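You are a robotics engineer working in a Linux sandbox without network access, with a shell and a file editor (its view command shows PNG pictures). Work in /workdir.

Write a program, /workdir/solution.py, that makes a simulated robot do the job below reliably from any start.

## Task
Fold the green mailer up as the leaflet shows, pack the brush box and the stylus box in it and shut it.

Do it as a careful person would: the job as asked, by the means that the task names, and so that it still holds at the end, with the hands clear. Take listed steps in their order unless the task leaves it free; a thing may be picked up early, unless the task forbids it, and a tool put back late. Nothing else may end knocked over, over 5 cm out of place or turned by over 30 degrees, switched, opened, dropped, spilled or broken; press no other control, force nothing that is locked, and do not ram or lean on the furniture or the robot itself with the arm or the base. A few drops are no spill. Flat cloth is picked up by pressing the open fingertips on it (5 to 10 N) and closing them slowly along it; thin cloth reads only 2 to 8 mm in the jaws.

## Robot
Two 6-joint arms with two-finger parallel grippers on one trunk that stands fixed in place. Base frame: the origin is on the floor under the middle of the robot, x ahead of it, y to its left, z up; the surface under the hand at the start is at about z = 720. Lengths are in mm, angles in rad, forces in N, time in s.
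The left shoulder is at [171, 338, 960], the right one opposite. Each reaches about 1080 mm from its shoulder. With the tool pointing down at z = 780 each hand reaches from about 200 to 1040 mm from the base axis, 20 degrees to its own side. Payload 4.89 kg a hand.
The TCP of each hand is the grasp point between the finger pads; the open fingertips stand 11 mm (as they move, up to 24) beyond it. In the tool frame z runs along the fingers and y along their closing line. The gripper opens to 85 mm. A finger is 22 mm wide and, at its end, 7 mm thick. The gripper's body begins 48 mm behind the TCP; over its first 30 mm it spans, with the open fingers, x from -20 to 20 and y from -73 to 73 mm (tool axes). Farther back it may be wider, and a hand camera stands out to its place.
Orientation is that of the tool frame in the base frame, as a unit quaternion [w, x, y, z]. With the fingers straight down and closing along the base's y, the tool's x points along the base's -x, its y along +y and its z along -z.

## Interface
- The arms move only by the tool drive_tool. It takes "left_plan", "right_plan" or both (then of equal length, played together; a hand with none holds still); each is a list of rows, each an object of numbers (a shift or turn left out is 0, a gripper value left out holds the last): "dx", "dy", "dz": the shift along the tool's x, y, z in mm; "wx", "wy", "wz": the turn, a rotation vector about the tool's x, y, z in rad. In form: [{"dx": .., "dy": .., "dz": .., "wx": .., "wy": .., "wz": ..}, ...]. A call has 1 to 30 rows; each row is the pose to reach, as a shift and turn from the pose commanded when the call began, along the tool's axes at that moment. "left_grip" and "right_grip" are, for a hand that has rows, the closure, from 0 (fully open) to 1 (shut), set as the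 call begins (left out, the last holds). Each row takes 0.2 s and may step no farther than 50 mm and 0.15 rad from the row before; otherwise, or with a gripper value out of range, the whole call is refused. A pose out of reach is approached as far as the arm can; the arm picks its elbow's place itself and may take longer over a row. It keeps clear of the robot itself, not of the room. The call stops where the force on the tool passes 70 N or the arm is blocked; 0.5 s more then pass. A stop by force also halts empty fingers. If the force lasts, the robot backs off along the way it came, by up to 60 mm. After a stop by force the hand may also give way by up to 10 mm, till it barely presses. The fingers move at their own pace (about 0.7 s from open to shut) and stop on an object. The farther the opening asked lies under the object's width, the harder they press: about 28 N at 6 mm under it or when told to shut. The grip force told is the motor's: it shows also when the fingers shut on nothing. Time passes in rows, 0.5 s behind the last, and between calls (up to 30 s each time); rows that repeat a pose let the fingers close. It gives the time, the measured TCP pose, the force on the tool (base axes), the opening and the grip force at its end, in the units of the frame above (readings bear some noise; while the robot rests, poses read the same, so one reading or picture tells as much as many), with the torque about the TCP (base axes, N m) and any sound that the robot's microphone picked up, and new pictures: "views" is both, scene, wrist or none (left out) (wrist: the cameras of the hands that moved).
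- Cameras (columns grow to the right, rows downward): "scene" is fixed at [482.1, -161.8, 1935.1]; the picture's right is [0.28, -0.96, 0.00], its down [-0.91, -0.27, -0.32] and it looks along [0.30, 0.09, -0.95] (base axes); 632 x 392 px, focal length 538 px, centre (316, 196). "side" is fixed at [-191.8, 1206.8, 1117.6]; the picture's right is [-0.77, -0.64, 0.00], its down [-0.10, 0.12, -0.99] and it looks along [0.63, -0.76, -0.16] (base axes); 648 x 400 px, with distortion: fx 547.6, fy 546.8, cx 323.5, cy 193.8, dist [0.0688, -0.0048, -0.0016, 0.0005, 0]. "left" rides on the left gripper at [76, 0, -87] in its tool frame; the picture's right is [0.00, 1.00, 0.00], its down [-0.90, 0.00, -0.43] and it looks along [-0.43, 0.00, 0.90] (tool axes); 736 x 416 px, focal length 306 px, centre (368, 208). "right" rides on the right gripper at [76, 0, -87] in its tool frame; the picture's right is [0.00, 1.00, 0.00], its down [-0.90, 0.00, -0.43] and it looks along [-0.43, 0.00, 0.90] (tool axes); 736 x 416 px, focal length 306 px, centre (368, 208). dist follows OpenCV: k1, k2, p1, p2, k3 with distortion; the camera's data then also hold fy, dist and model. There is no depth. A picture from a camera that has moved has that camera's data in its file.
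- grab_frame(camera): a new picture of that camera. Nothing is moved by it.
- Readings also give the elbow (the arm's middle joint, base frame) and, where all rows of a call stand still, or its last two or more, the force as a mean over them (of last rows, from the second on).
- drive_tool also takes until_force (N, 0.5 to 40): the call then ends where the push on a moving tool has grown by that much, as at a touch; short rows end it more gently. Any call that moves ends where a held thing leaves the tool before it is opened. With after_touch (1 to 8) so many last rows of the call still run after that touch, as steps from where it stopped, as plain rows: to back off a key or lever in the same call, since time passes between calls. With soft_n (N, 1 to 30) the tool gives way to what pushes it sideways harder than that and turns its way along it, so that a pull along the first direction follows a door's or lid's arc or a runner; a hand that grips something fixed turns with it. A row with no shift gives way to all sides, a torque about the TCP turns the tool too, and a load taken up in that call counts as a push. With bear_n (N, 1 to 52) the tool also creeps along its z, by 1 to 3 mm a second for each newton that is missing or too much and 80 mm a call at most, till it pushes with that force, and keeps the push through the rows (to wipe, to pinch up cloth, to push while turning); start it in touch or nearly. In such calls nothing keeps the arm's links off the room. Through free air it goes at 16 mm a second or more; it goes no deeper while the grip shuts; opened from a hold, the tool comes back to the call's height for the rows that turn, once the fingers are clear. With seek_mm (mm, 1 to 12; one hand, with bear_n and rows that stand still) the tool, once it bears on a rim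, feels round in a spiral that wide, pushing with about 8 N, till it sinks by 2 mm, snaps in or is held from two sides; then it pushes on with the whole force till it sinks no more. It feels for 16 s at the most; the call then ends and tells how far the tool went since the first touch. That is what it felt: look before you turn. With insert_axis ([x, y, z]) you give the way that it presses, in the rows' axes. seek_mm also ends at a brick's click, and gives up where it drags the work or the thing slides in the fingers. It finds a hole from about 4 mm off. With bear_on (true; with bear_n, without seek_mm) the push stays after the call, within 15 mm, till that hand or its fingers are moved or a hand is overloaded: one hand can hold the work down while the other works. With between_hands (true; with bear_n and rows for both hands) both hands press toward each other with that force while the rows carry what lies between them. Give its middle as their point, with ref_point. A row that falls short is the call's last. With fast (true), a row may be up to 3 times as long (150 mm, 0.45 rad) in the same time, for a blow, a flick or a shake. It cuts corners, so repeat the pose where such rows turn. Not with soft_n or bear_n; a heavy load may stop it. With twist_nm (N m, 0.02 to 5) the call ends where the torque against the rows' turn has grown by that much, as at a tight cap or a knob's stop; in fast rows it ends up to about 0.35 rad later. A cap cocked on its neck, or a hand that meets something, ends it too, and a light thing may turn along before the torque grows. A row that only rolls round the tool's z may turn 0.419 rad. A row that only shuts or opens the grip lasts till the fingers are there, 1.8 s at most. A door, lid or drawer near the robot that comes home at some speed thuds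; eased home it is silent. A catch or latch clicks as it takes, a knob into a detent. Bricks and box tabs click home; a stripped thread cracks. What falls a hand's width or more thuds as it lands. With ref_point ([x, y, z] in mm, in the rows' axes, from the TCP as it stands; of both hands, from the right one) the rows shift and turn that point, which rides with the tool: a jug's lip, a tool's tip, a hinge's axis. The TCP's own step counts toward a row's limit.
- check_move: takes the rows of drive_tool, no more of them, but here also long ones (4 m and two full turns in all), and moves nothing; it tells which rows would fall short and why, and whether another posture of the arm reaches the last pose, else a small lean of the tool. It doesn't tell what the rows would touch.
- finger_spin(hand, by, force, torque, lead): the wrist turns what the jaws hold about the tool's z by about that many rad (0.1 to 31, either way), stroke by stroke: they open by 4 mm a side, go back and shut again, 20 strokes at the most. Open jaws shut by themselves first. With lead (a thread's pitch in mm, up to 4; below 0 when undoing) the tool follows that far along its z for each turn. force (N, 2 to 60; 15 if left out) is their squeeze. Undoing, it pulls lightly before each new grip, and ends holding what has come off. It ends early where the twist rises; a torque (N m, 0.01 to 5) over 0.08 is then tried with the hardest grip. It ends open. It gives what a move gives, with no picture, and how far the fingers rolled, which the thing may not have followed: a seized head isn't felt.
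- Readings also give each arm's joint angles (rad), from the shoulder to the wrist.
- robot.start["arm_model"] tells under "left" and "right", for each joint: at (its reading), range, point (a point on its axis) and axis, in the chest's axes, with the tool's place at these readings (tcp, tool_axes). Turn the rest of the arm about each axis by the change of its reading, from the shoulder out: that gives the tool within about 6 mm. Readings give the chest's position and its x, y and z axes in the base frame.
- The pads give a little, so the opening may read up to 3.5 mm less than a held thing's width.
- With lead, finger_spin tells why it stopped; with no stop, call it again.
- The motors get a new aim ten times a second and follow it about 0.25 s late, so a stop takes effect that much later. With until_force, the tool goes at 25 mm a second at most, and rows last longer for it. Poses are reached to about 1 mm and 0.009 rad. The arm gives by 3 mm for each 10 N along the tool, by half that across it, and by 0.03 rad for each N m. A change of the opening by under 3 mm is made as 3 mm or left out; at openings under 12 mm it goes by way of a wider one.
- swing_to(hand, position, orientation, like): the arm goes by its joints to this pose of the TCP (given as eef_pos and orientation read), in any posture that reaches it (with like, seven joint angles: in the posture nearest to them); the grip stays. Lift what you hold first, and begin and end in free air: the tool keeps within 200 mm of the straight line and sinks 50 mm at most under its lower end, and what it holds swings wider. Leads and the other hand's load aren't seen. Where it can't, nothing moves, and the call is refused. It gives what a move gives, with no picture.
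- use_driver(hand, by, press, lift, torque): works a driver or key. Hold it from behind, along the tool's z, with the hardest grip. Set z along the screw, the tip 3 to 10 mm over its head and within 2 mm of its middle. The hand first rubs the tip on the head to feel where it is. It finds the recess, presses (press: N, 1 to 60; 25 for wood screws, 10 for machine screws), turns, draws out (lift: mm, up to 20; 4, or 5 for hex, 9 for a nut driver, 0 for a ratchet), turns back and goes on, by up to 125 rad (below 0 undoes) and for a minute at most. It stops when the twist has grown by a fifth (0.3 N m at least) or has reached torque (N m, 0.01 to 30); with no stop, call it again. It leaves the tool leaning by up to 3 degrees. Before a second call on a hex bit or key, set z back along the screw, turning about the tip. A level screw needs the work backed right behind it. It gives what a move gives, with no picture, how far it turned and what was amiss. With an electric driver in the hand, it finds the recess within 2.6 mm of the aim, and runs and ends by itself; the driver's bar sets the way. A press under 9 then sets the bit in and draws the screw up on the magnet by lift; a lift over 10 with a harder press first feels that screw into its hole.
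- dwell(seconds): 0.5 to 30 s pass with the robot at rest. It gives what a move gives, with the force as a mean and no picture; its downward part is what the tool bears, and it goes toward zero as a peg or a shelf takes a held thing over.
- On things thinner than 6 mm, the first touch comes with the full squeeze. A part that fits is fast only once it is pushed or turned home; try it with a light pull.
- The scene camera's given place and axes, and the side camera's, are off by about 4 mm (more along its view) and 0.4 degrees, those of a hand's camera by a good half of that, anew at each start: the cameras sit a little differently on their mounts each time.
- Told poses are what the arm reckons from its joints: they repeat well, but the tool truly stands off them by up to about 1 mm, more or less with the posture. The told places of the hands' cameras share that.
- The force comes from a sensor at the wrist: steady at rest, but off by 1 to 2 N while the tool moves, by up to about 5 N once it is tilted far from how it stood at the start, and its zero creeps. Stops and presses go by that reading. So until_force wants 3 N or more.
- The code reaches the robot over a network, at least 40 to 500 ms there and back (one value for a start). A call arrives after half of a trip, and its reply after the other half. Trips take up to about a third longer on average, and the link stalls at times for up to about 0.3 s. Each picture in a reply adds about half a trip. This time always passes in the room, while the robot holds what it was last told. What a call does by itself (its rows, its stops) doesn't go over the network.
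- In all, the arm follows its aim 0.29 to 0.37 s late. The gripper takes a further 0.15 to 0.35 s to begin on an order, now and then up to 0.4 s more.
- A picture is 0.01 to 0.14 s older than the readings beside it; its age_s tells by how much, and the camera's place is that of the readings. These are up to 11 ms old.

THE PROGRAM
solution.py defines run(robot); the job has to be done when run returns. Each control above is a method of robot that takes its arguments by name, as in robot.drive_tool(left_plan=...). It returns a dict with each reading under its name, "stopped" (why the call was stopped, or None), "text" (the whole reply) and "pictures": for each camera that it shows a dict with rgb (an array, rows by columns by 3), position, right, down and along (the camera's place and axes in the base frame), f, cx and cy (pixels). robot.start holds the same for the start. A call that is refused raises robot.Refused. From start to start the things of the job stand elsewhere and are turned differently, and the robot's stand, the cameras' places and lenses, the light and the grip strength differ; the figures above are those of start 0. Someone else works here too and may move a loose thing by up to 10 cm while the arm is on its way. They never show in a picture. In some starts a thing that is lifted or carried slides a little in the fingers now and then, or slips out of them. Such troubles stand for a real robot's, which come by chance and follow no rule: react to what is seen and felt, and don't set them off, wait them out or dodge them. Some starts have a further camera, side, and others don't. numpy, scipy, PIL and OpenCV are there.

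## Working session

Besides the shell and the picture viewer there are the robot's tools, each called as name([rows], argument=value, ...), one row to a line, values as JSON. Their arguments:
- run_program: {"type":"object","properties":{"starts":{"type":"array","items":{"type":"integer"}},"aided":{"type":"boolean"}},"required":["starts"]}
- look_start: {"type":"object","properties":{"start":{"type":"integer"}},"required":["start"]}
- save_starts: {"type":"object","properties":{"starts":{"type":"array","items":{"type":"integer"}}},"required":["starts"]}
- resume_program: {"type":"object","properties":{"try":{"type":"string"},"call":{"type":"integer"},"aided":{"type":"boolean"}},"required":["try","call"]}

Start 0 reads:
time_s: 0.0
left_eef_pos: [383.6, 632.0, 1048.1]
left_orientation: [0.0, 0.0, 1.0, 0.0]
left_wrist_force: [0.0, 0.0, 0.0]
left_moment: [0.0, 0.0, 0.0]
left_finger_gap: 85.3
left_grip_force: 0.0
left_joint angles: [-0.934, -0.29, 0.0, 2.059, 1.77, 1.571, -0.935]
left_elbow: [-7.2, 318.0, 1367.0]
right_eef_pos: [597.5, -285.2, 1010.1]
right_orientation: [0.0, 0.0, 1.0, 0.0]
right_wrist_force: [0.0, 0.0, 0.0]
right_moment: [0.0, 0.0, 0.0]
right_finger_gap: 85.3
right_grip_force: 0.1
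right_joint angles: [0.002, 0.159, 0.0, 1.744, 1.902, 1.571, 0.0]
right_elbow: [126.9, -413.1, 1380.1]
chest position: [0.2, 0.1, 959.9]
chest axes: [[1.0, -0.0002, 0.0], [0.0002, 1.0, 0.0], [0.0, 0.0, 1.0]]
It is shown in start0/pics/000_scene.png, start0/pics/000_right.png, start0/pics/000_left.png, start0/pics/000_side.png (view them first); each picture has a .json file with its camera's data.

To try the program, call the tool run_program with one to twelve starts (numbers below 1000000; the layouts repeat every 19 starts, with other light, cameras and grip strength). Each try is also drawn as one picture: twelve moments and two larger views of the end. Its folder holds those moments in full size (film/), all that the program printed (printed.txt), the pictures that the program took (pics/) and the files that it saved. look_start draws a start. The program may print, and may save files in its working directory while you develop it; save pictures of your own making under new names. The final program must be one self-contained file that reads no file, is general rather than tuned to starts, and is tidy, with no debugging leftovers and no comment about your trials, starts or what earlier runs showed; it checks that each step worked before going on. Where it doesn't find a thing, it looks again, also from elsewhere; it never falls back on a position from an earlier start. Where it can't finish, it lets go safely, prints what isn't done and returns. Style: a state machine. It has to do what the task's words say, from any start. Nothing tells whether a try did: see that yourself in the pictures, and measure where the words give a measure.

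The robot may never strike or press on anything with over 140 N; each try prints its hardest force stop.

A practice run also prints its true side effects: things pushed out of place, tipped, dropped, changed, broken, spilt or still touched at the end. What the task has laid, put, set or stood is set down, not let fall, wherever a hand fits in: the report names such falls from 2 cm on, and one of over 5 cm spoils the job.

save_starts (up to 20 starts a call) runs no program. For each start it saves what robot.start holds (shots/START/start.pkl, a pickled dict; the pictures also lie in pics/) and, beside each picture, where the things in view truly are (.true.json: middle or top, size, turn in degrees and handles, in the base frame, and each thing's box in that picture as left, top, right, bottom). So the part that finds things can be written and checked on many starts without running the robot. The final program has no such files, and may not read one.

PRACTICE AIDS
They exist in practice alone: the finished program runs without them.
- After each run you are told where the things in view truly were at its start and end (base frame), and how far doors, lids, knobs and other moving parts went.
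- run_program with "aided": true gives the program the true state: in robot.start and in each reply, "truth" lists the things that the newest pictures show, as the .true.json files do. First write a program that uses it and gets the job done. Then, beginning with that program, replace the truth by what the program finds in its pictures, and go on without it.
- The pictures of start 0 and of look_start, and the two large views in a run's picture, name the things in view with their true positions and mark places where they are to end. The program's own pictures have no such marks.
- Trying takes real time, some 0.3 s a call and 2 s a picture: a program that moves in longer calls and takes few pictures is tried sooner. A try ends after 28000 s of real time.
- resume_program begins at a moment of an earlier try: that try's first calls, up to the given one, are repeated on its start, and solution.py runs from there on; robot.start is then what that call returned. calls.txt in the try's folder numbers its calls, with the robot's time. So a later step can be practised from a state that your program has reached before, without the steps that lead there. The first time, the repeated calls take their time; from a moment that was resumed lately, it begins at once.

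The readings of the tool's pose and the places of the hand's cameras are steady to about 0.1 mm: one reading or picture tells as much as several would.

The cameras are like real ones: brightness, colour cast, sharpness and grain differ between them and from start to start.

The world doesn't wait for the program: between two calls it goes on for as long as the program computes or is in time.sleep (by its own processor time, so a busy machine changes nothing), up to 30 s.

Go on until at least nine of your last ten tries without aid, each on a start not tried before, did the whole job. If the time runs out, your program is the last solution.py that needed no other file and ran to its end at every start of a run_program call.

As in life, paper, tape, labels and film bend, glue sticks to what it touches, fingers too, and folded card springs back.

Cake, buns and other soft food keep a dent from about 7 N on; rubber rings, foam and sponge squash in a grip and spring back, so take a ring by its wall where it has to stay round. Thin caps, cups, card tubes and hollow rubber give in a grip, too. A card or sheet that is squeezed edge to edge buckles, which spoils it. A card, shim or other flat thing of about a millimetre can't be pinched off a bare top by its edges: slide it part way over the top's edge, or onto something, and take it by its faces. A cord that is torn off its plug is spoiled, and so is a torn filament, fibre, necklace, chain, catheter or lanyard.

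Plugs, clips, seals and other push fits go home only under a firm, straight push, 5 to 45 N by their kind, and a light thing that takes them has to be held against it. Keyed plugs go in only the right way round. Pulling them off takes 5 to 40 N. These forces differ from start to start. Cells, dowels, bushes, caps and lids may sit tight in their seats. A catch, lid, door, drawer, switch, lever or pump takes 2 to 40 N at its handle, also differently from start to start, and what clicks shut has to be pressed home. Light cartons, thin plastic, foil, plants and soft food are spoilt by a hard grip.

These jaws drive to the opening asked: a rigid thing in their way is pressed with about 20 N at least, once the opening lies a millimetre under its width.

```bash
cd /workdir; ls -laR . | head -50; cat start0/pics/*.json; nproc; free -g
```

```text
.:
total 16
drwxr-xr-x  4 agent agent 4096 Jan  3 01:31 .
drwxr-xr-x 22 root  root  4096 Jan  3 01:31 ..
drwxr-xr-x  2 agent agent 4096 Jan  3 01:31 pics
drwxr-xr-x  3 agent agent 4096 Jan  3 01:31 start0

./pics:
total 8
drwxr-xr-x 2 agent agent 4096 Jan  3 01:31 .
drwxr-xr-x 4 agent agent 4096 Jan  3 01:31 ..

./start0:
total 12
drwxr-xr-x 3 agent agent 4096 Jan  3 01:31 .
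drwxr-xr-x 4 agent agent 4096 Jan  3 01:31 ..
drwxr-xr-x 2 agent agent 4096 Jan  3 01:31 pics

./start0/pics:
total 1632
drwxr-xr-x 2 agent agent   4096 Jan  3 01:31 .
drwxr-xr-x 3 agent agent   4096 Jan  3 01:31 ..
-rw-r--r-- 1 agent agent    193 Jan  1  1970 000_left.json
-rw-r--r-- 1 agent agent 450660 Jan  1  1970 000_left.png
-rw-r--r-- 1 agent agent    194 Jan  1  1970 000_right.json
-rw-r--r-- 1 agent agent 433179 Jan  1  1970 000_right.png
-rw-r--r-- 1 agent agent    194 Jan  1  1970 000_scene.json
-rw-r--r-- 1 agent agent 368312 Jan  1  1970 000_scene.png
-rw-r--r-- 1 agent agent    277 Jan  1  1970 000_side.json
-rw-r--r-- 1 agent agent 385404 Jan  1  1970 000_side.png
{"position": [308.2, 631.5, 1133.9], "right": [0.0002, 1.0, 0.0009], "down": [0.9018, -0.0005, 0.4321], "along": [0.4321, 0.0007, -0.9018], "f": 305.9, "cx": 368.0, "cy": 208.0, "age_s": 0.047}{"position": [522.7, -285.7, 1098.0], "right": [-0.0013, 1.0, 0.0007], "down": [0.9021, 0.0009, 0.4315], "along": [0.4315, 0.0013, -0.9021], "f": 305.9, "cx": 368.0, "cy": 208.0, "age_s": 0.042}{"position": [482.1, -161.8, 1935.1], "right": [0.2837, -0.9589, 0.0], "down": [-0.9094, -0.269, -0.3173], "along": [0.3043, 0.09, -0.9483], "f": 538.5, "cx": 316.0, "cy": 196.0, "age_s": 0.091}{"position": [-191.8, 1206.8, 1117.6], "right": [-0.7674, -0.6412, 0.0], "down": [-0.1033, 0.1236, -0.9869], "along": [0.6328, -0.7574, -0.161], "f": 547.6, "cx": 323.5, "cy": 193.8, "fy": 546.8, "dist": [0.0688, -0.0048, -0.0016, 0.0005, 0], "model": "radial", "age_s": 0.062}2
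               total        used        free      shared  buff/cache   available
Mem:               3           0           3           0           0           3
Swap:              0           0           0
```

View /workdir/start0/pics/000_scene.png

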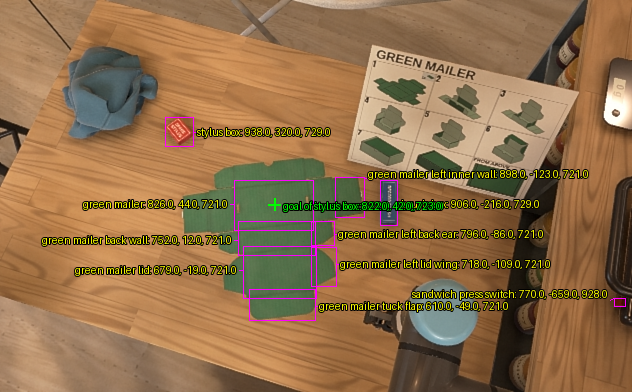

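View /workdir/start0/pics/000_right.png

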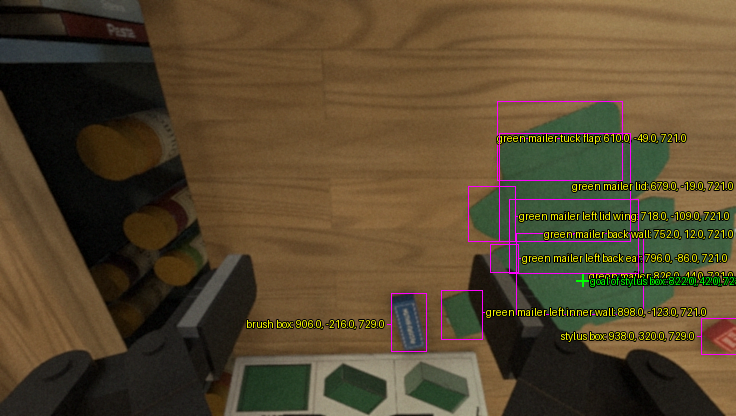

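View /workdir/start0/pics/000_left.png

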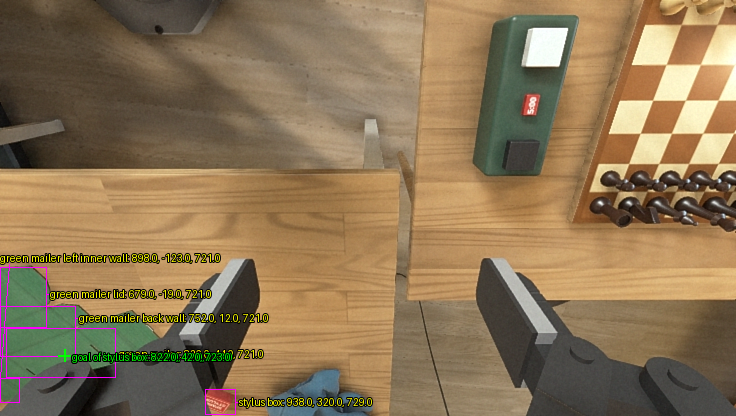

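View /workdir/start0/pics/000_side.png

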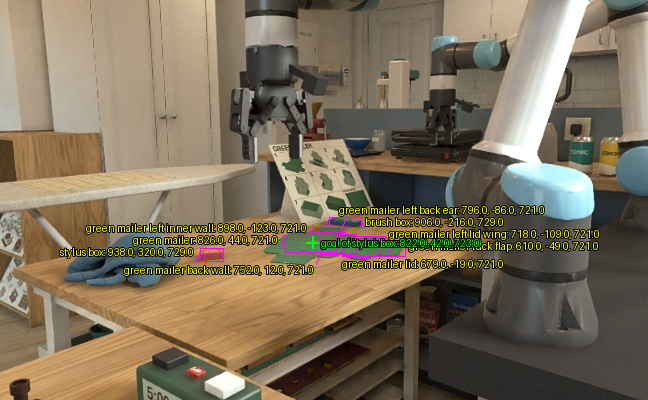

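save_starts(starts=[0,1,2,3,4,5,6,7,8,9,10,11,12,13,14,15,16,17,18])

```text
shots/0: start.pkl, pics/000_scene.true.json, pics/000_right.true.json, pics/000_left.true.json, pics/000_side.true.json
shots/1: start.pkl, pics/000_scene.true.json, pics/000_right.true.json, pics/000_left.true.json, pics/000_side.true.json
shots/2: start.pkl, pics/000_scene.true.json, pics/000_right.true.json, pics/000_left.true.json, pics/000_side.true.json
shots/3: start.pkl, pics/000_scene.true.json, pics/000_right.true.json, pics/000_left.true.json, pics/000_side.true.json
shots/4: start.pkl, pics/000_scene.true.json, pics/000_right.true.json, pics/000_left.true.json, pics/000_side.true.json
shots/5: start.pkl, pics/000_scene.true.json, pics/000_right.true.json, pics/000_left.true.json, pics/000_side.true.json
shots/6: start.pkl, pics/000_scene.true.json, pics/000_right.true.json, pics/000_left.true.json, pics/000_side.true.json
shots/7: start.pkl, pics/000_scene.true.json, pics/000_right.true.json, pics/000_left.true.json, pics/000_side.true.json
shots/8: start.pkl, pics/000_scene.true.json, pics/000_right.true.json, pics/000_left.true.json, pics/000_side.true.json
shots/9: start.pkl, pics/000_scene.true.json, pics/000_right.true.json, pics/000_left.true.json, pics/000_side.true.json
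shots/10: start.pkl, pics/000_scene.true.json, pics/000_right.true.json, pics/000_left.true.json, pics/000_side.true.json
shots/11: start.pkl, pics/000_scene.true.json, pics/000_right.true.json, pics/000_left.true.json, pics/000_side.true.json
shots/12: start.pkl, pics/000_scene.true.json, pics/000_right.true.json, pics/000_left.true.json, pics/000_side.true.json
shots/13: start.pkl, pics/000_scene.true.json, pics/000_right.true.json, pics/000_left.true.json, pics/000_side.true.json
shots/14: start.pkl, pics/000_scene.true.json, pics/000_right.true.json, pics/000_left.true.json, pics/000_side.true.json
shots/15: start.pkl, pics/000_scene.true.json, pics/000_right.true.json, pics/000_left.true.json, pics/000_side.true.json
shots/16: start.pkl, pics/000_scene.true.json, pics/000_right.true.json, pics/000_left.true.json, pics/000_side.true.json
shots/17: start.pkl, pics/000_scene.true.json, pics/000_right.true.json, pics/000_left.true.json, pics/000_side.true.json
shots/18: start.pkl, pics/000_scene.true.json, pics/000_right.true.json, pics/000_left.true.json, pics/000_side.true.json
```

```bash
cd /workdir; ls -R shots/0; cat shots/0/pics/000_scene.true.json; python3 -c "
import pickle,pprint
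d=pickle.load(open('shots/0/start.pkl','rb'))
for k,v in d.items():
    if k!='pictures': print(k, ':', pprint.pformat(v,width=200))
    else:
        for c,p in v.items(): print(c,{a:(b if a!='rgb' else b.shape) for a,b in p.items()})
"; python3 -V; python3 -c "import cv2,scipy,numpy;print(cv2.__version__,scipy.__version__,numpy.__version__)"; pip list 2>/dev/null
```

```text
shots/0:
pics
start.pkl

shots/0/pics:
000_left.json
000_left.png
000_left.true.json
000_right.json
000_right.png
000_right.true.json
000_scene.json
000_scene.png
000_scene.true.json
000_side.json
000_side.png
000_side.true.json
{"time_s": 0.0, "things": [{"name": "green mailer", "centre": [826.0, 44.0, 721.0], "size": [176.0, 103.0, 3.0], "yaw": 113.0, "tilt": 0, "foot_top_z": [720.0, 723.0], "box": [234, 180, 313, 230]}, {"name": "brush box", "centre": [906.0, -216.0, 729.0], "size": [105.0, 36.0, 18.0], "yaw": -166.0, "tilt": 0, "foot_top_z": [720.0, 738.0], "box": [380, 180, 397, 225]}, {"name": "green mailer inside", "top": [822.0, 42.0, 723.0], "size": [132.0, 76.0], "yaw": 113.0}, {"name": "stylus box", "centre": [938.0, 320.0, 729.0], "size": [55.0, 42.0, 18.0], "yaw": -123.0, "tilt": 0, "foot_top_z": [720.0, 738.0], "box": [165, 117, 193, 146]}, {"name": "green mailer left lid wing", "centre": [718.0, -109.0, 721.0], "handles": [[716.0, -132.0, 721.0]], "moves": "turns", "axis": [-0.92, -0.4, 0.0], "pivot": [711.0, -89.0, 721.0], "now": 0.0, "shut_open": [90.0, 0.0], "box": [311, 247, 336, 286]}, {"name": "green mailer tuck flap", "centre": [610.0, -49.0, 721.0], "handles": [[594.0, -56.0, 721.0]], "moves": "turns", "axis": [-0.4, 0.92, 0.0], "pivot": [634.0, -39.0, 721.0], "now": -0.0, "shut_open": [90.0, 0.0], "box": [249, 289, 315, 320]}, {"name": "green mailer lid", "centre": [679.0,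 -19.0, 721.0], "moves": "turns", "axis": [-0.4, 0.92, 0.0], "pivot": [725.0, 0.0, 721.0], "now": -0.0, "shut_open": [90.0, 0.0], "box": [243, 246, 316, 298]}, {"name": "green mailer left back ear", "centre": [796.0, -86.0, 721.0], "handles": [[806.0, -100.0, 721.0]], "moves": "turns", "axis": [-0.92, -0.4, 0.0], "pivot": [785.0, -66.0, 721.0], "now": 0.0, "shut_open": [90.0, 0.0], "box": [311, 221, 334, 245]}, {"name": "sandwich press switch", "centre": [770.0, -659.0, 928.0], "handles": [[770.0, -657.0, 921.0]], "moves": "turns", "axis": [-1.0, 0.0, 0.0], "pivot": [770.0, -661.0, 928.0], "now": -7.0, "shut_open": [-7.0, 7.0], "box": [614, 298, 625, 306]}, {"name": "green mailer back wall", "centre": [752.0, 12.0, 721.0], "moves": "turns", "axis": [-0.4, 0.92, 0.0], "pivot": [778.0, 23.0, 721.0], "now": -0.0, "shut_open": [90.0, 0.0], "box": [238, 221, 315, 255]}, {"name": "green mailer left inner wall", "centre": [898.0, -123.0, 721.0], "handles": [[906.0, -142.0, 721.0]], "moves": "turns", "axis": [-0.92, -0.4, 0.0], "pivot": [886.0, -97.0, 721.0], "now": -0.0, "shut_open": [90.0, 0.0], "box": [335, 177, 364, 217]}]}stopped : None
text : ('time_s: 0.0\n'
 'left_eef_pos: [383.6, 632.0, 1048.1]\n'
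 'left_orientation: [0.0, 0.0, 1.0, 0.0]\n'
 'left_wrist_force: [0.0, 0.0, 0.0]\n'
 'left_moment: [0.0, 0.0, 0.0]\n'
 'left_finger_gap: 85.3\n'
 'left_grip_force: 0.0\n'
 'left_joint angles: [-0.934, -0.29, 0.0, 2.059, 1.77, 1.571, -0.935]\n'
 'left_elbow: [-7.2, 318.0, 1367.0]\n'
 'right_eef_pos: [597.5, -285.2, 1010.1]\n'
 'right_orientation: [0.0, 0.0, 1.0, 0.0]\n'
 'right_wrist_force: [0.0, 0.0, 0.0]\n'
 'right_moment: [0.0, 0.0, 0.0]\n'
 'right_finger_gap: 85.3\n'
 'right_grip_force: 0.1\n'
 'right_joint angles: [0.002, 0.159, 0.0, 1.744, 1.902, 1.571, 0.0]\n'
 'right_elbow: [126.9, -413.1, 1380.1]\n'
 'chest position: [0.2, 0.1, 959.9]\n'
 'chest axes: [[1.0, -0.0002, 0.0], [0.0002, 1.0, 0.0], [0.0, 0.0, 1.0]]')
time_s : 0.0
left_eef_pos : [383.6, 632.0, 1048.1]
left_orientation : [0.0, 0.0, 1.0, 0.0]
left_wrist_force : [0.0, 0.0, 0.0]
left_moment : [0.0, 0.0, 0.0]
left_finger_gap : 85.3
left_grip_force : 0.0
left_joint angles : [-0.934, -0.29, 0.0, 2.059, 1.77, 1.571, -0.935]
left_elbow : [-7.2, 318.0, 1367.0]
right_eef_pos : [597.5, -285.2, 1010.1]
right_orientation : [0.0, 0.0, 1.0, 0.0]
right_wrist_force : [0.0, 0.0, 0.0]
right_moment : [0.0, 0.0, 0.0]
right_finger_gap : 85.3
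right_grip_force : 0.1
right_joint angles : [0.002, 0.159, 0.0, 1.744, 1.902, 1.571, 0.0]
right_elbow : [126.9, -413.1, 1380.1]
chest position : [0.2, 0.1, 959.9]
chest axes : [[1.0, -0.0002, 0.0], [0.0002, 1.0, 0.0], [0.0, 0.0, 1.0]]
scene {'position': array([ 482.1, -161.8, 1935.1]), 'right': array([ 0.2837, -0.9589,  0.    ]), 'down': array([-0.9094, -0.269 , -0.3173]), 'along': array([ 0.3043,  0.09  , -0.9483]), 'f': 538.5, 'cx': 316.0, 'cy': 196.0, 'age_s': 0.091, 'rgb': (392, 632, 3)}
right {'position': array([ 522.7, -285.7, 1098. ]), 'right': array([-1.3e-03,  1.0e+00,  7.0e-04]), 'down': array([9.021e-01, 9.000e-04, 4.315e-01]), 'along': array([ 0.4315,  0.0013, -0.9021]), 'f': 305.9, 'cx': 368.0, 'cy': 208.0, 'age_s': 0.042, 'rgb': (416, 736, 3)}
left {'position': array([ 308.2,  631.5, 1133.9]), 'right': array([2.e-04, 1.e+00, 9.e-04]), 'down': array([ 9.018e-01, -5.000e-04,  4.321e-01]), 'along': array([ 4.321e-01,  7.000e-04, -9.018e-01]), 'f': 305.9, 'cx': 368.0, 'cy': 208.0, 'age_s': 0.047, 'rgb': (416, 736, 3)}
side {'position': array([-191.8, 1206.8, 1117.6]), 'right': array([-0.7674, -0.6412,  0.    ]), 'down': array([-0.1033,  0.1236, -0.9869]), 'along': array([ 0.6328, -0.7574, -0.161 ]), 'f': 547.6, 'cx': 323.5, 'cy': 193.8, 'fy': 546.8, 'dist': array([ 0.0688, -0.0048, -0.0016,  0.0005,  0.    ]), 'model': 'radial', 'age_s': 0.062, 'rgb': (400, 648, 3)}
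arm_model : {'left': {'at': [-0.93445, -0.2906, 0.0, 2.05931, 1.76924, 1.57045, -0.93497],
          'axis': [[0.0, 0.0, -1.0], [-0.8043, 0.5943, 0.0], [0.0, 0.0, 0.0], [-0.8043, 0.5943, 0.0], [0.8043, -0.5943, 0.0], [0.5943, 0.8043, 0.0005], [-0.0006, -0.0002, 1.0]],
          'point': [[60.0, 420.0, 0.0], [171.0, 338.0, 0.0], [171.0, 338.0, 0.0], [-6.7, 317.9, 407.2], [221.7, 627.0, 330.1], [323.8, 551.6, 330.1], [383.3, 632.0, 230.1]],
          'range': [[-2.96706, 2.96706], [-1.65806, 1.95477], [0.0, 0.0], [0.03491, 2.86234], [-1.15192, 4.76475], [-2.96706, 2.96706], [-3.05433, 3.05433]],
          'slides': [False, False, False, False, False, False, False],
          'tcp': [383.4, 632.0, 88.1],
          'tool_axes': [[-1.0, 0.0005, -0.0006], [0.0005, 1.0, 0.0002], [0.0006, 0.0002, -1.0]]},
 'right': {'at': [0.00157, 0.159, 0.0, 1.74323, 1.90206, 1.57062, 0.0007],
           'axis': [[0.0, 0.0, 1.0], [-0.0016, 1.0, 0.0], [0.0, 0.0, 0.0], [-0.0016, 1.0, 0.0], [0.0016, -1.0, 0.0], [-1.0, -0.0016, 0.0], [0.0, 0.0001, -1.0]],
           'point': [[60.0, -420.0, 0.0], [59.8, -282.0, 0.0], [59.8, -282.0, 0.0], [127.3, -412.9, 419.6], [498.0, -412.3, 292.1], [497.7, -285.3, 292.1], [597.7, -285.1, 192.1]],
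           'range': [[-2.96706, 2.96706], [-1.65806, 1.95477], [0.0, 0.0], [0.03491, 2.86234], [-1.15192, 4.76475], [-2.96706, 2.96706], [-3.05433, 3.05433]],
           'slides': [False, False, False, False, False, False, False],
           'tcp': [597.7, -285.1, 50.1],
           'tool_axes': [[-1.0, -0.0009, 0.0], [-0.0009, 1.0, 0.0001], [0.0, 0.0001, -1.0]]}}
Python 3.13.15
4.12.0 1.16.1 2.3.5
```

```bash
cd /workdir; mkdir -p tmp; cat > tmp/m.py <<'E'
import pickle,json,numpy as np,cv2
ims=[]
for s in range(19):
    d=pickle.load(open(f'shots/{s}/start.pkl','rb'))
    T={}
    for c in d['pictures']:
        for t in json.load(open(f'shots/{s}/pics/000_{c}.true.json'))['things']:
            T[t['name']]=t
    print(s,list(d['pictures']),d['left_eef_pos'],d['right_eef_pos'],d['chest position'], d['pictures']['scene']['rgb'].shape, d['pictures']['scene']['position'], d['pictures']['scene']['f'])
    for n,t in T.items():
        if 'size' in t: print('    ',n,t.get('centre',t.get('top')),t['size'],t['yaw'])
    im=cv2.resize(d['pictures']['scene']['rgb'][:,:,::-1],(632,392))
    cv2.putText(im,str(s),(5,25),0,1,(0,255,255),2)
    ims.append(im)
ims.append(ims[0]*0)
for k in range(0,20,6):
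    g=ims[k:k+6]
    while len(g)<6:g.append(ims[0]*0)
    cv2.imwrite(f'tmp/ov{k//6}.png',np.vstack([np.hstack(g[i:i+2]) for i in (0,2,4)]))
E
python3 tmp/m.py
```

```text
0 ['scene', 'right', 'left', 'side'] [383.6, 632.0, 1048.1] [597.5, -285.2, 1010.1] [0.2, 0.1, 959.9] (392, 632, 3) [ 482.1 -161.8 1935.1] 538.5
     green mailer [826.0, 44.0, 721.0] [176.0, 103.0, 3.0] 113.0
     brush box [906.0, -216.0, 729.0] [105.0, 36.0, 18.0] -166.0
     green mailer inside [822.0, 42.0, 723.0] [132.0, 76.0] 113.0
     stylus box [938.0, 320.0, 729.0] [55.0, 42.0, 18.0] -123.0
1 ['scene', 'right', 'left', 'side'] [379.1, 643.8, 1021.2] [412.5, -582.2, 1147.5] [-0.1, 0.0, 960.0] (392, 632, 3) [ 372.9  318.2 2004.2] 538.5
     green mailer [828.0, 85.0, 721.0] [176.0, 103.0, 3.0] 84.0
     brush box [874.0, -218.0, 729.0] [105.0, 36.0, 18.0] 16.0
     green mailer inside [824.0, 85.0, 723.0] [132.0, 76.0] 84.0
     stylus box [871.0, 349.0, 729.0] [55.0, 42.0, 18.0] -108.0
2 ['scene', 'right', 'left', 'side'] [555.6, 74.5, 1062.0] [609.6, -438.8, 979.8] [0.0, 0.0, 959.8] (392, 632, 3) [ 863.7 -105.6 1827.5] 446.6
     green mailer [815.0, -143.0, 721.0] [176.0, 103.0, 3.0] 139.0
     brush box [864.0, -417.0, 729.0] [105.0, 36.0, 18.0] 142.0
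     green mailer inside [812.0, -146.0, 723.0] [132.0, 76.0] 139.0
     stylus box [833.0, 150.0, 729.0] [55.0, 42.0, 18.0] -57.0
3 ['scene', 'right', 'left', 'side'] [590.1, 282.3, 1008.7] [688.9, -345.4, 1024.7] [0.2, -0.0, 960.0] (392, 632, 3) [ 663.   180.6 1782.7] 410.6
     green mailer [872.0, -28.0, 721.0] [176.0, 103.0, 3.0] 100.0
     brush box [1020.0, -311.0, 729.0] [105.0, 36.0, 18.0] 168.0
     green mailer inside [868.0, -29.0, 723.0] [132.0, 76.0] 100.0
     stylus box [1010.0, 267.0, 729.0] [55.0, 42.0, 18.0] -70.0
4 ['scene', 'right', 'left', 'side'] [605.2, 247.6, 994.7] [689.1, -327.9, 966.4] [0.1, 0.1, 960.1] (392, 632, 3) [ 483.5  222.5 2074.6] 524.0
     green mailer [786.0, -96.0, 721.0] [176.0, 103.0, 3.0] 34.0
     brush box [901.0, -335.0, 729.0] [105.0, 36.0, 18.0] -25.0
     green mailer inside [784.0, -92.0, 723.0] [132.0, 76.0] 34.0
     stylus box [900.0, 218.0, 729.0] [55.0, 42.0, 18.0] -83.0
5 ['scene', 'right', 'left', 'side'] [517.6, 215.2, 1057.7] [557.5, -275.2, 1060.1] [-0.1, 0.1, 959.8] (392, 632, 3) [ 489.6 -242.  1813.7] 534.4
     green mailer [794.0, -18.0, 721.0] [176.0, 103.0, 3.0] 179.0
     brush box [909.0, -337.0, 729.0] [105.0, 36.0, 18.0] -155.0
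     green mailer inside [794.0, -22.0, 723.0] [132.0, 76.0] 179.0
     stylus box [881.0, 214.0, 729.0] [55.0, 42.0, 18.0] -87.0
6 ['scene', 'right', 'left', 'side'] [611.8, 342.3, 1014.7] [575.9, -251.2, 1045.5] [0.0, -0.0, 960.0] (392, 632, 3) [ 452.4 -133.7 1810.2] 538.5
     green mailer [827.0, 71.0, 721.0] [176.0, 103.0, 3.0] 106.0
     brush box [919.0, -265.0, 729.0] [105.0, 36.0, 18.0] -69.0
     green mailer inside [823.0, 70.0, 723.0] [132.0, 76.0] 106.0
     stylus box [931.0, 275.0, 729.0] [55.0, 42.0, 18.0] -87.0
7 ['scene', 'right', 'left', 'side'] [635.9, 310.4, 1051.7] [643.3, -311.6, 981.2] [-0.1, -0.2, 960.1] (392, 632, 3) [ 486.6   94.7 1766.5] 456.5
     green mailer [826.0, -2.0, 721.0] [176.0, 103.0, 3.0] 91.0
     brush box [947.0, -244.0, 729.0] [105.0, 36.0, 18.0] 63.0
     green mailer inside [822.0, -2.0, 723.0] [132.0, 76.0] 91.0
     stylus box [931.0, 276.0, 729.0] [55.0, 42.0, 18.0] -68.0
8 ['scene', 'right', 'left', 'side'] [671.2, 289.6, 982.1] [637.8, -362.1, 959.1] [-0.1, 0.0, 960.0] (392, 632, 3) [ 609.8 -158.3 1814.4] 499.0
     green mailer [824.0, -73.0, 721.0] [176.0, 103.0, 3.0] 47.0
     brush box [912.0, -349.0, 729.0] [105.0, 36.0, 18.0] -154.0
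     green mailer inside [821.0, -70.0, 723.0] [132.0, 76.0] 47.0
     stylus box [888.0, 258.0, 729.0] [55.0, 42.0, 18.0] -71.0
9 ['scene', 'right', 'left', 'side'] [651.4, 155.3, 955.6] [572.3, -404.1, 998.5] [0.1, 0.1, 960.1] (392, 632, 3) [ 504.6 -330.2 1804.1] 530.2
     green mailer [668.0, -136.0, 721.0] [176.0, 103.0, 3.0] -102.0
     brush box [853.0, -400.0, 729.0] [105.0, 36.0, 18.0] -111.0
     green mailer inside [672.0, -137.0, 723.0] [132.0, 76.0] -102.0
     stylus box [813.0, 160.0, 729.0] [55.0, 42.0, 18.0] -89.0
10 ['scene', 'right', 'left', 'side'] [552.0, 265.1, 1023.3] [526.7, -191.4, 1036.5] [-0.1, -0.0, 960.0] (392, 632, 3) [ 559.7 -234.6 1809.7] 516.0
     green mailer [861.0, 31.0, 721.0] [176.0, 103.0, 3.0] 94.0
     brush box [1008.0, -207.0, 729.0] [105.0, 36.0, 18.0] -90.0
     green mailer inside [857.0, 31.0, 723.0] [132.0, 76.0] 94.0
     stylus box [940.0, 312.0, 729.0] [55.0, 42.0, 18.0] -119.0
11 ['scene', 'right', 'left', 'side'] [609.2, 263.6, 1011.9] [657.1, -256.8, 990.8] [0.1, -0.0, 959.9] (392, 632, 3) [ 629.8  -70.4 1844.8] 402.5
     green mailer [716.0, 53.0, 721.0] [176.0, 103.0, 3.0] -75.0
     brush box [855.0, -270.0, 729.0] [105.0, 36.0, 18.0] 71.0
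     green mailer inside [720.0, 54.0, 723.0] [132.0, 76.0] -75.0
     stylus box [830.0, 330.0, 729.0] [55.0, 42.0, 18.0] -107.0
12 ['scene', 'right', 'left', 'side'] [647.4, 280.0, 1042.8] [374.3, -629.2, 1038.0] [-0.0, -0.2, 960.0] (392, 632, 3) [ 512.3   83.4 1880.4] 510.7
     green mailer [788.0, -26.0, 721.0] [176.0, 103.0, 3.0] -25.0
     brush box [920.0, -356.0, 729.0] [105.0, 36.0, 18.0] 96.0
     green mailer inside [790.0, -23.0, 723.0] [132.0, 76.0] -25.0
     stylus box [930.0, 267.0, 729.0] [55.0, 42.0, 18.0] -86.0
13 ['scene', 'right', 'left', 'side'] [570.3, 316.1, 962.8] [567.6, -252.7, 1053.6] [-0.1, -0.0, 959.9] (392, 632, 3) [ 460.2  -12.9 1789.9] 537.6
     green mailer [816.0, 12.0, 721.0] [176.0, 103.0, 3.0] 54.0
     brush box [867.0, -259.0, 729.0] [105.0, 36.0, 18.0] -18.0
     green mailer inside [813.0, 15.0, 723.0] [132.0, 76.0] 54.0
     stylus box [857.0, 323.0, 729.0] [55.0, 42.0, 18.0] -98.0
14 ['scene', 'right', 'left', 'side'] [579.9, 248.4, 1045.6] [395.8, -605.8, 1025.3] [-0.1, 0.1, 960.0] (392, 632, 3) [ 846.  -133.3 1916.9] 454.3
     green mailer [774.0, 55.0, 721.0] [176.0, 103.0, 3.0] 24.0
     brush box [911.0, -320.0, 729.0] [105.0, 36.0, 18.0] 73.0
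     green mailer inside [772.0, 59.0, 723.0] [132.0, 76.0] 24.0
     stylus box [949.0, 271.0, 729.0] [55.0, 42.0, 18.0] -107.0
15 ['scene', 'right', 'left', 'side'] [664.5, 298.1, 1046.3] [642.1, -319.3, 1060.5] [-0.1, 0.1, 960.1] (392, 632, 3) [ 557.6 -247.7 1811.5] 538.5
     green mailer [790.0, 53.0, 721.0] [176.0, 103.0, 3.0] 141.0
     brush box [921.0, -234.0, 729.0] [105.0, 36.0, 18.0] 63.0
     green mailer inside [788.0, 50.0, 723.0] [132.0, 76.0] 141.0
     stylus box [918.0, 222.0, 729.0] [55.0, 42.0, 18.0] -69.0
16 ['scene', 'right', 'left', 'side'] [716.3, 308.1, 994.1] [398.6, -612.1, 964.4] [-0.0, -0.1, 960.1] (392, 632, 3) [ 505.1 -156.7 1907.4] 538.5
     green mailer [817.0, 13.0, 721.0] [176.0, 103.0, 3.0] 123.0
     brush box [955.0, -315.0, 729.0] [105.0, 36.0, 18.0] 36.0
     green mailer inside [813.0, 10.0, 723.0] [132.0, 76.0] 123.0
     stylus box [956.0, 313.0, 729.0] [55.0, 42.0, 18.0] -115.0
17 ['scene', 'right', 'left', 'side'] [667.3, 312.8, 1043.0] [603.8, -189.8, 1004.3] [0.0, -0.0, 959.9] (392, 632, 3) [ 494.9 -241.5 1806.8] 489.1
     green mailer [726.0, 7.0, 721.0] [176.0, 103.0, 3.0] -101.0
     brush box [861.0, -274.0, 729.0] [105.0, 36.0, 18.0] -119.0
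     green mailer inside [730.0, 6.0, 723.0] [132.0, 76.0] -101.0
     stylus box [783.0, 275.0, 729.0] [55.0, 42.0, 18.0] -60.0
18 ['scene', 'right', 'left', 'side'] [543.6, 638.0, 959.9] [637.4, -468.0, 1044.2] [0.0, -0.0, 959.9] (392, 632, 3) [ 359.9 -163.4 1943.7] 538.5
     green mailer [835.0, -142.0, 721.0] [176.0, 103.0, 3.0] 79.0
     brush box [913.0, -414.0, 729.0] [105.0, 36.0, 18.0] -40.0
     green mailer inside [831.0, -141.0, 723.0] [132.0, 76.0] 79.0
     stylus box [867.0, 187.0, 729.0] [55.0, 42.0, 18.0] -86.0
```

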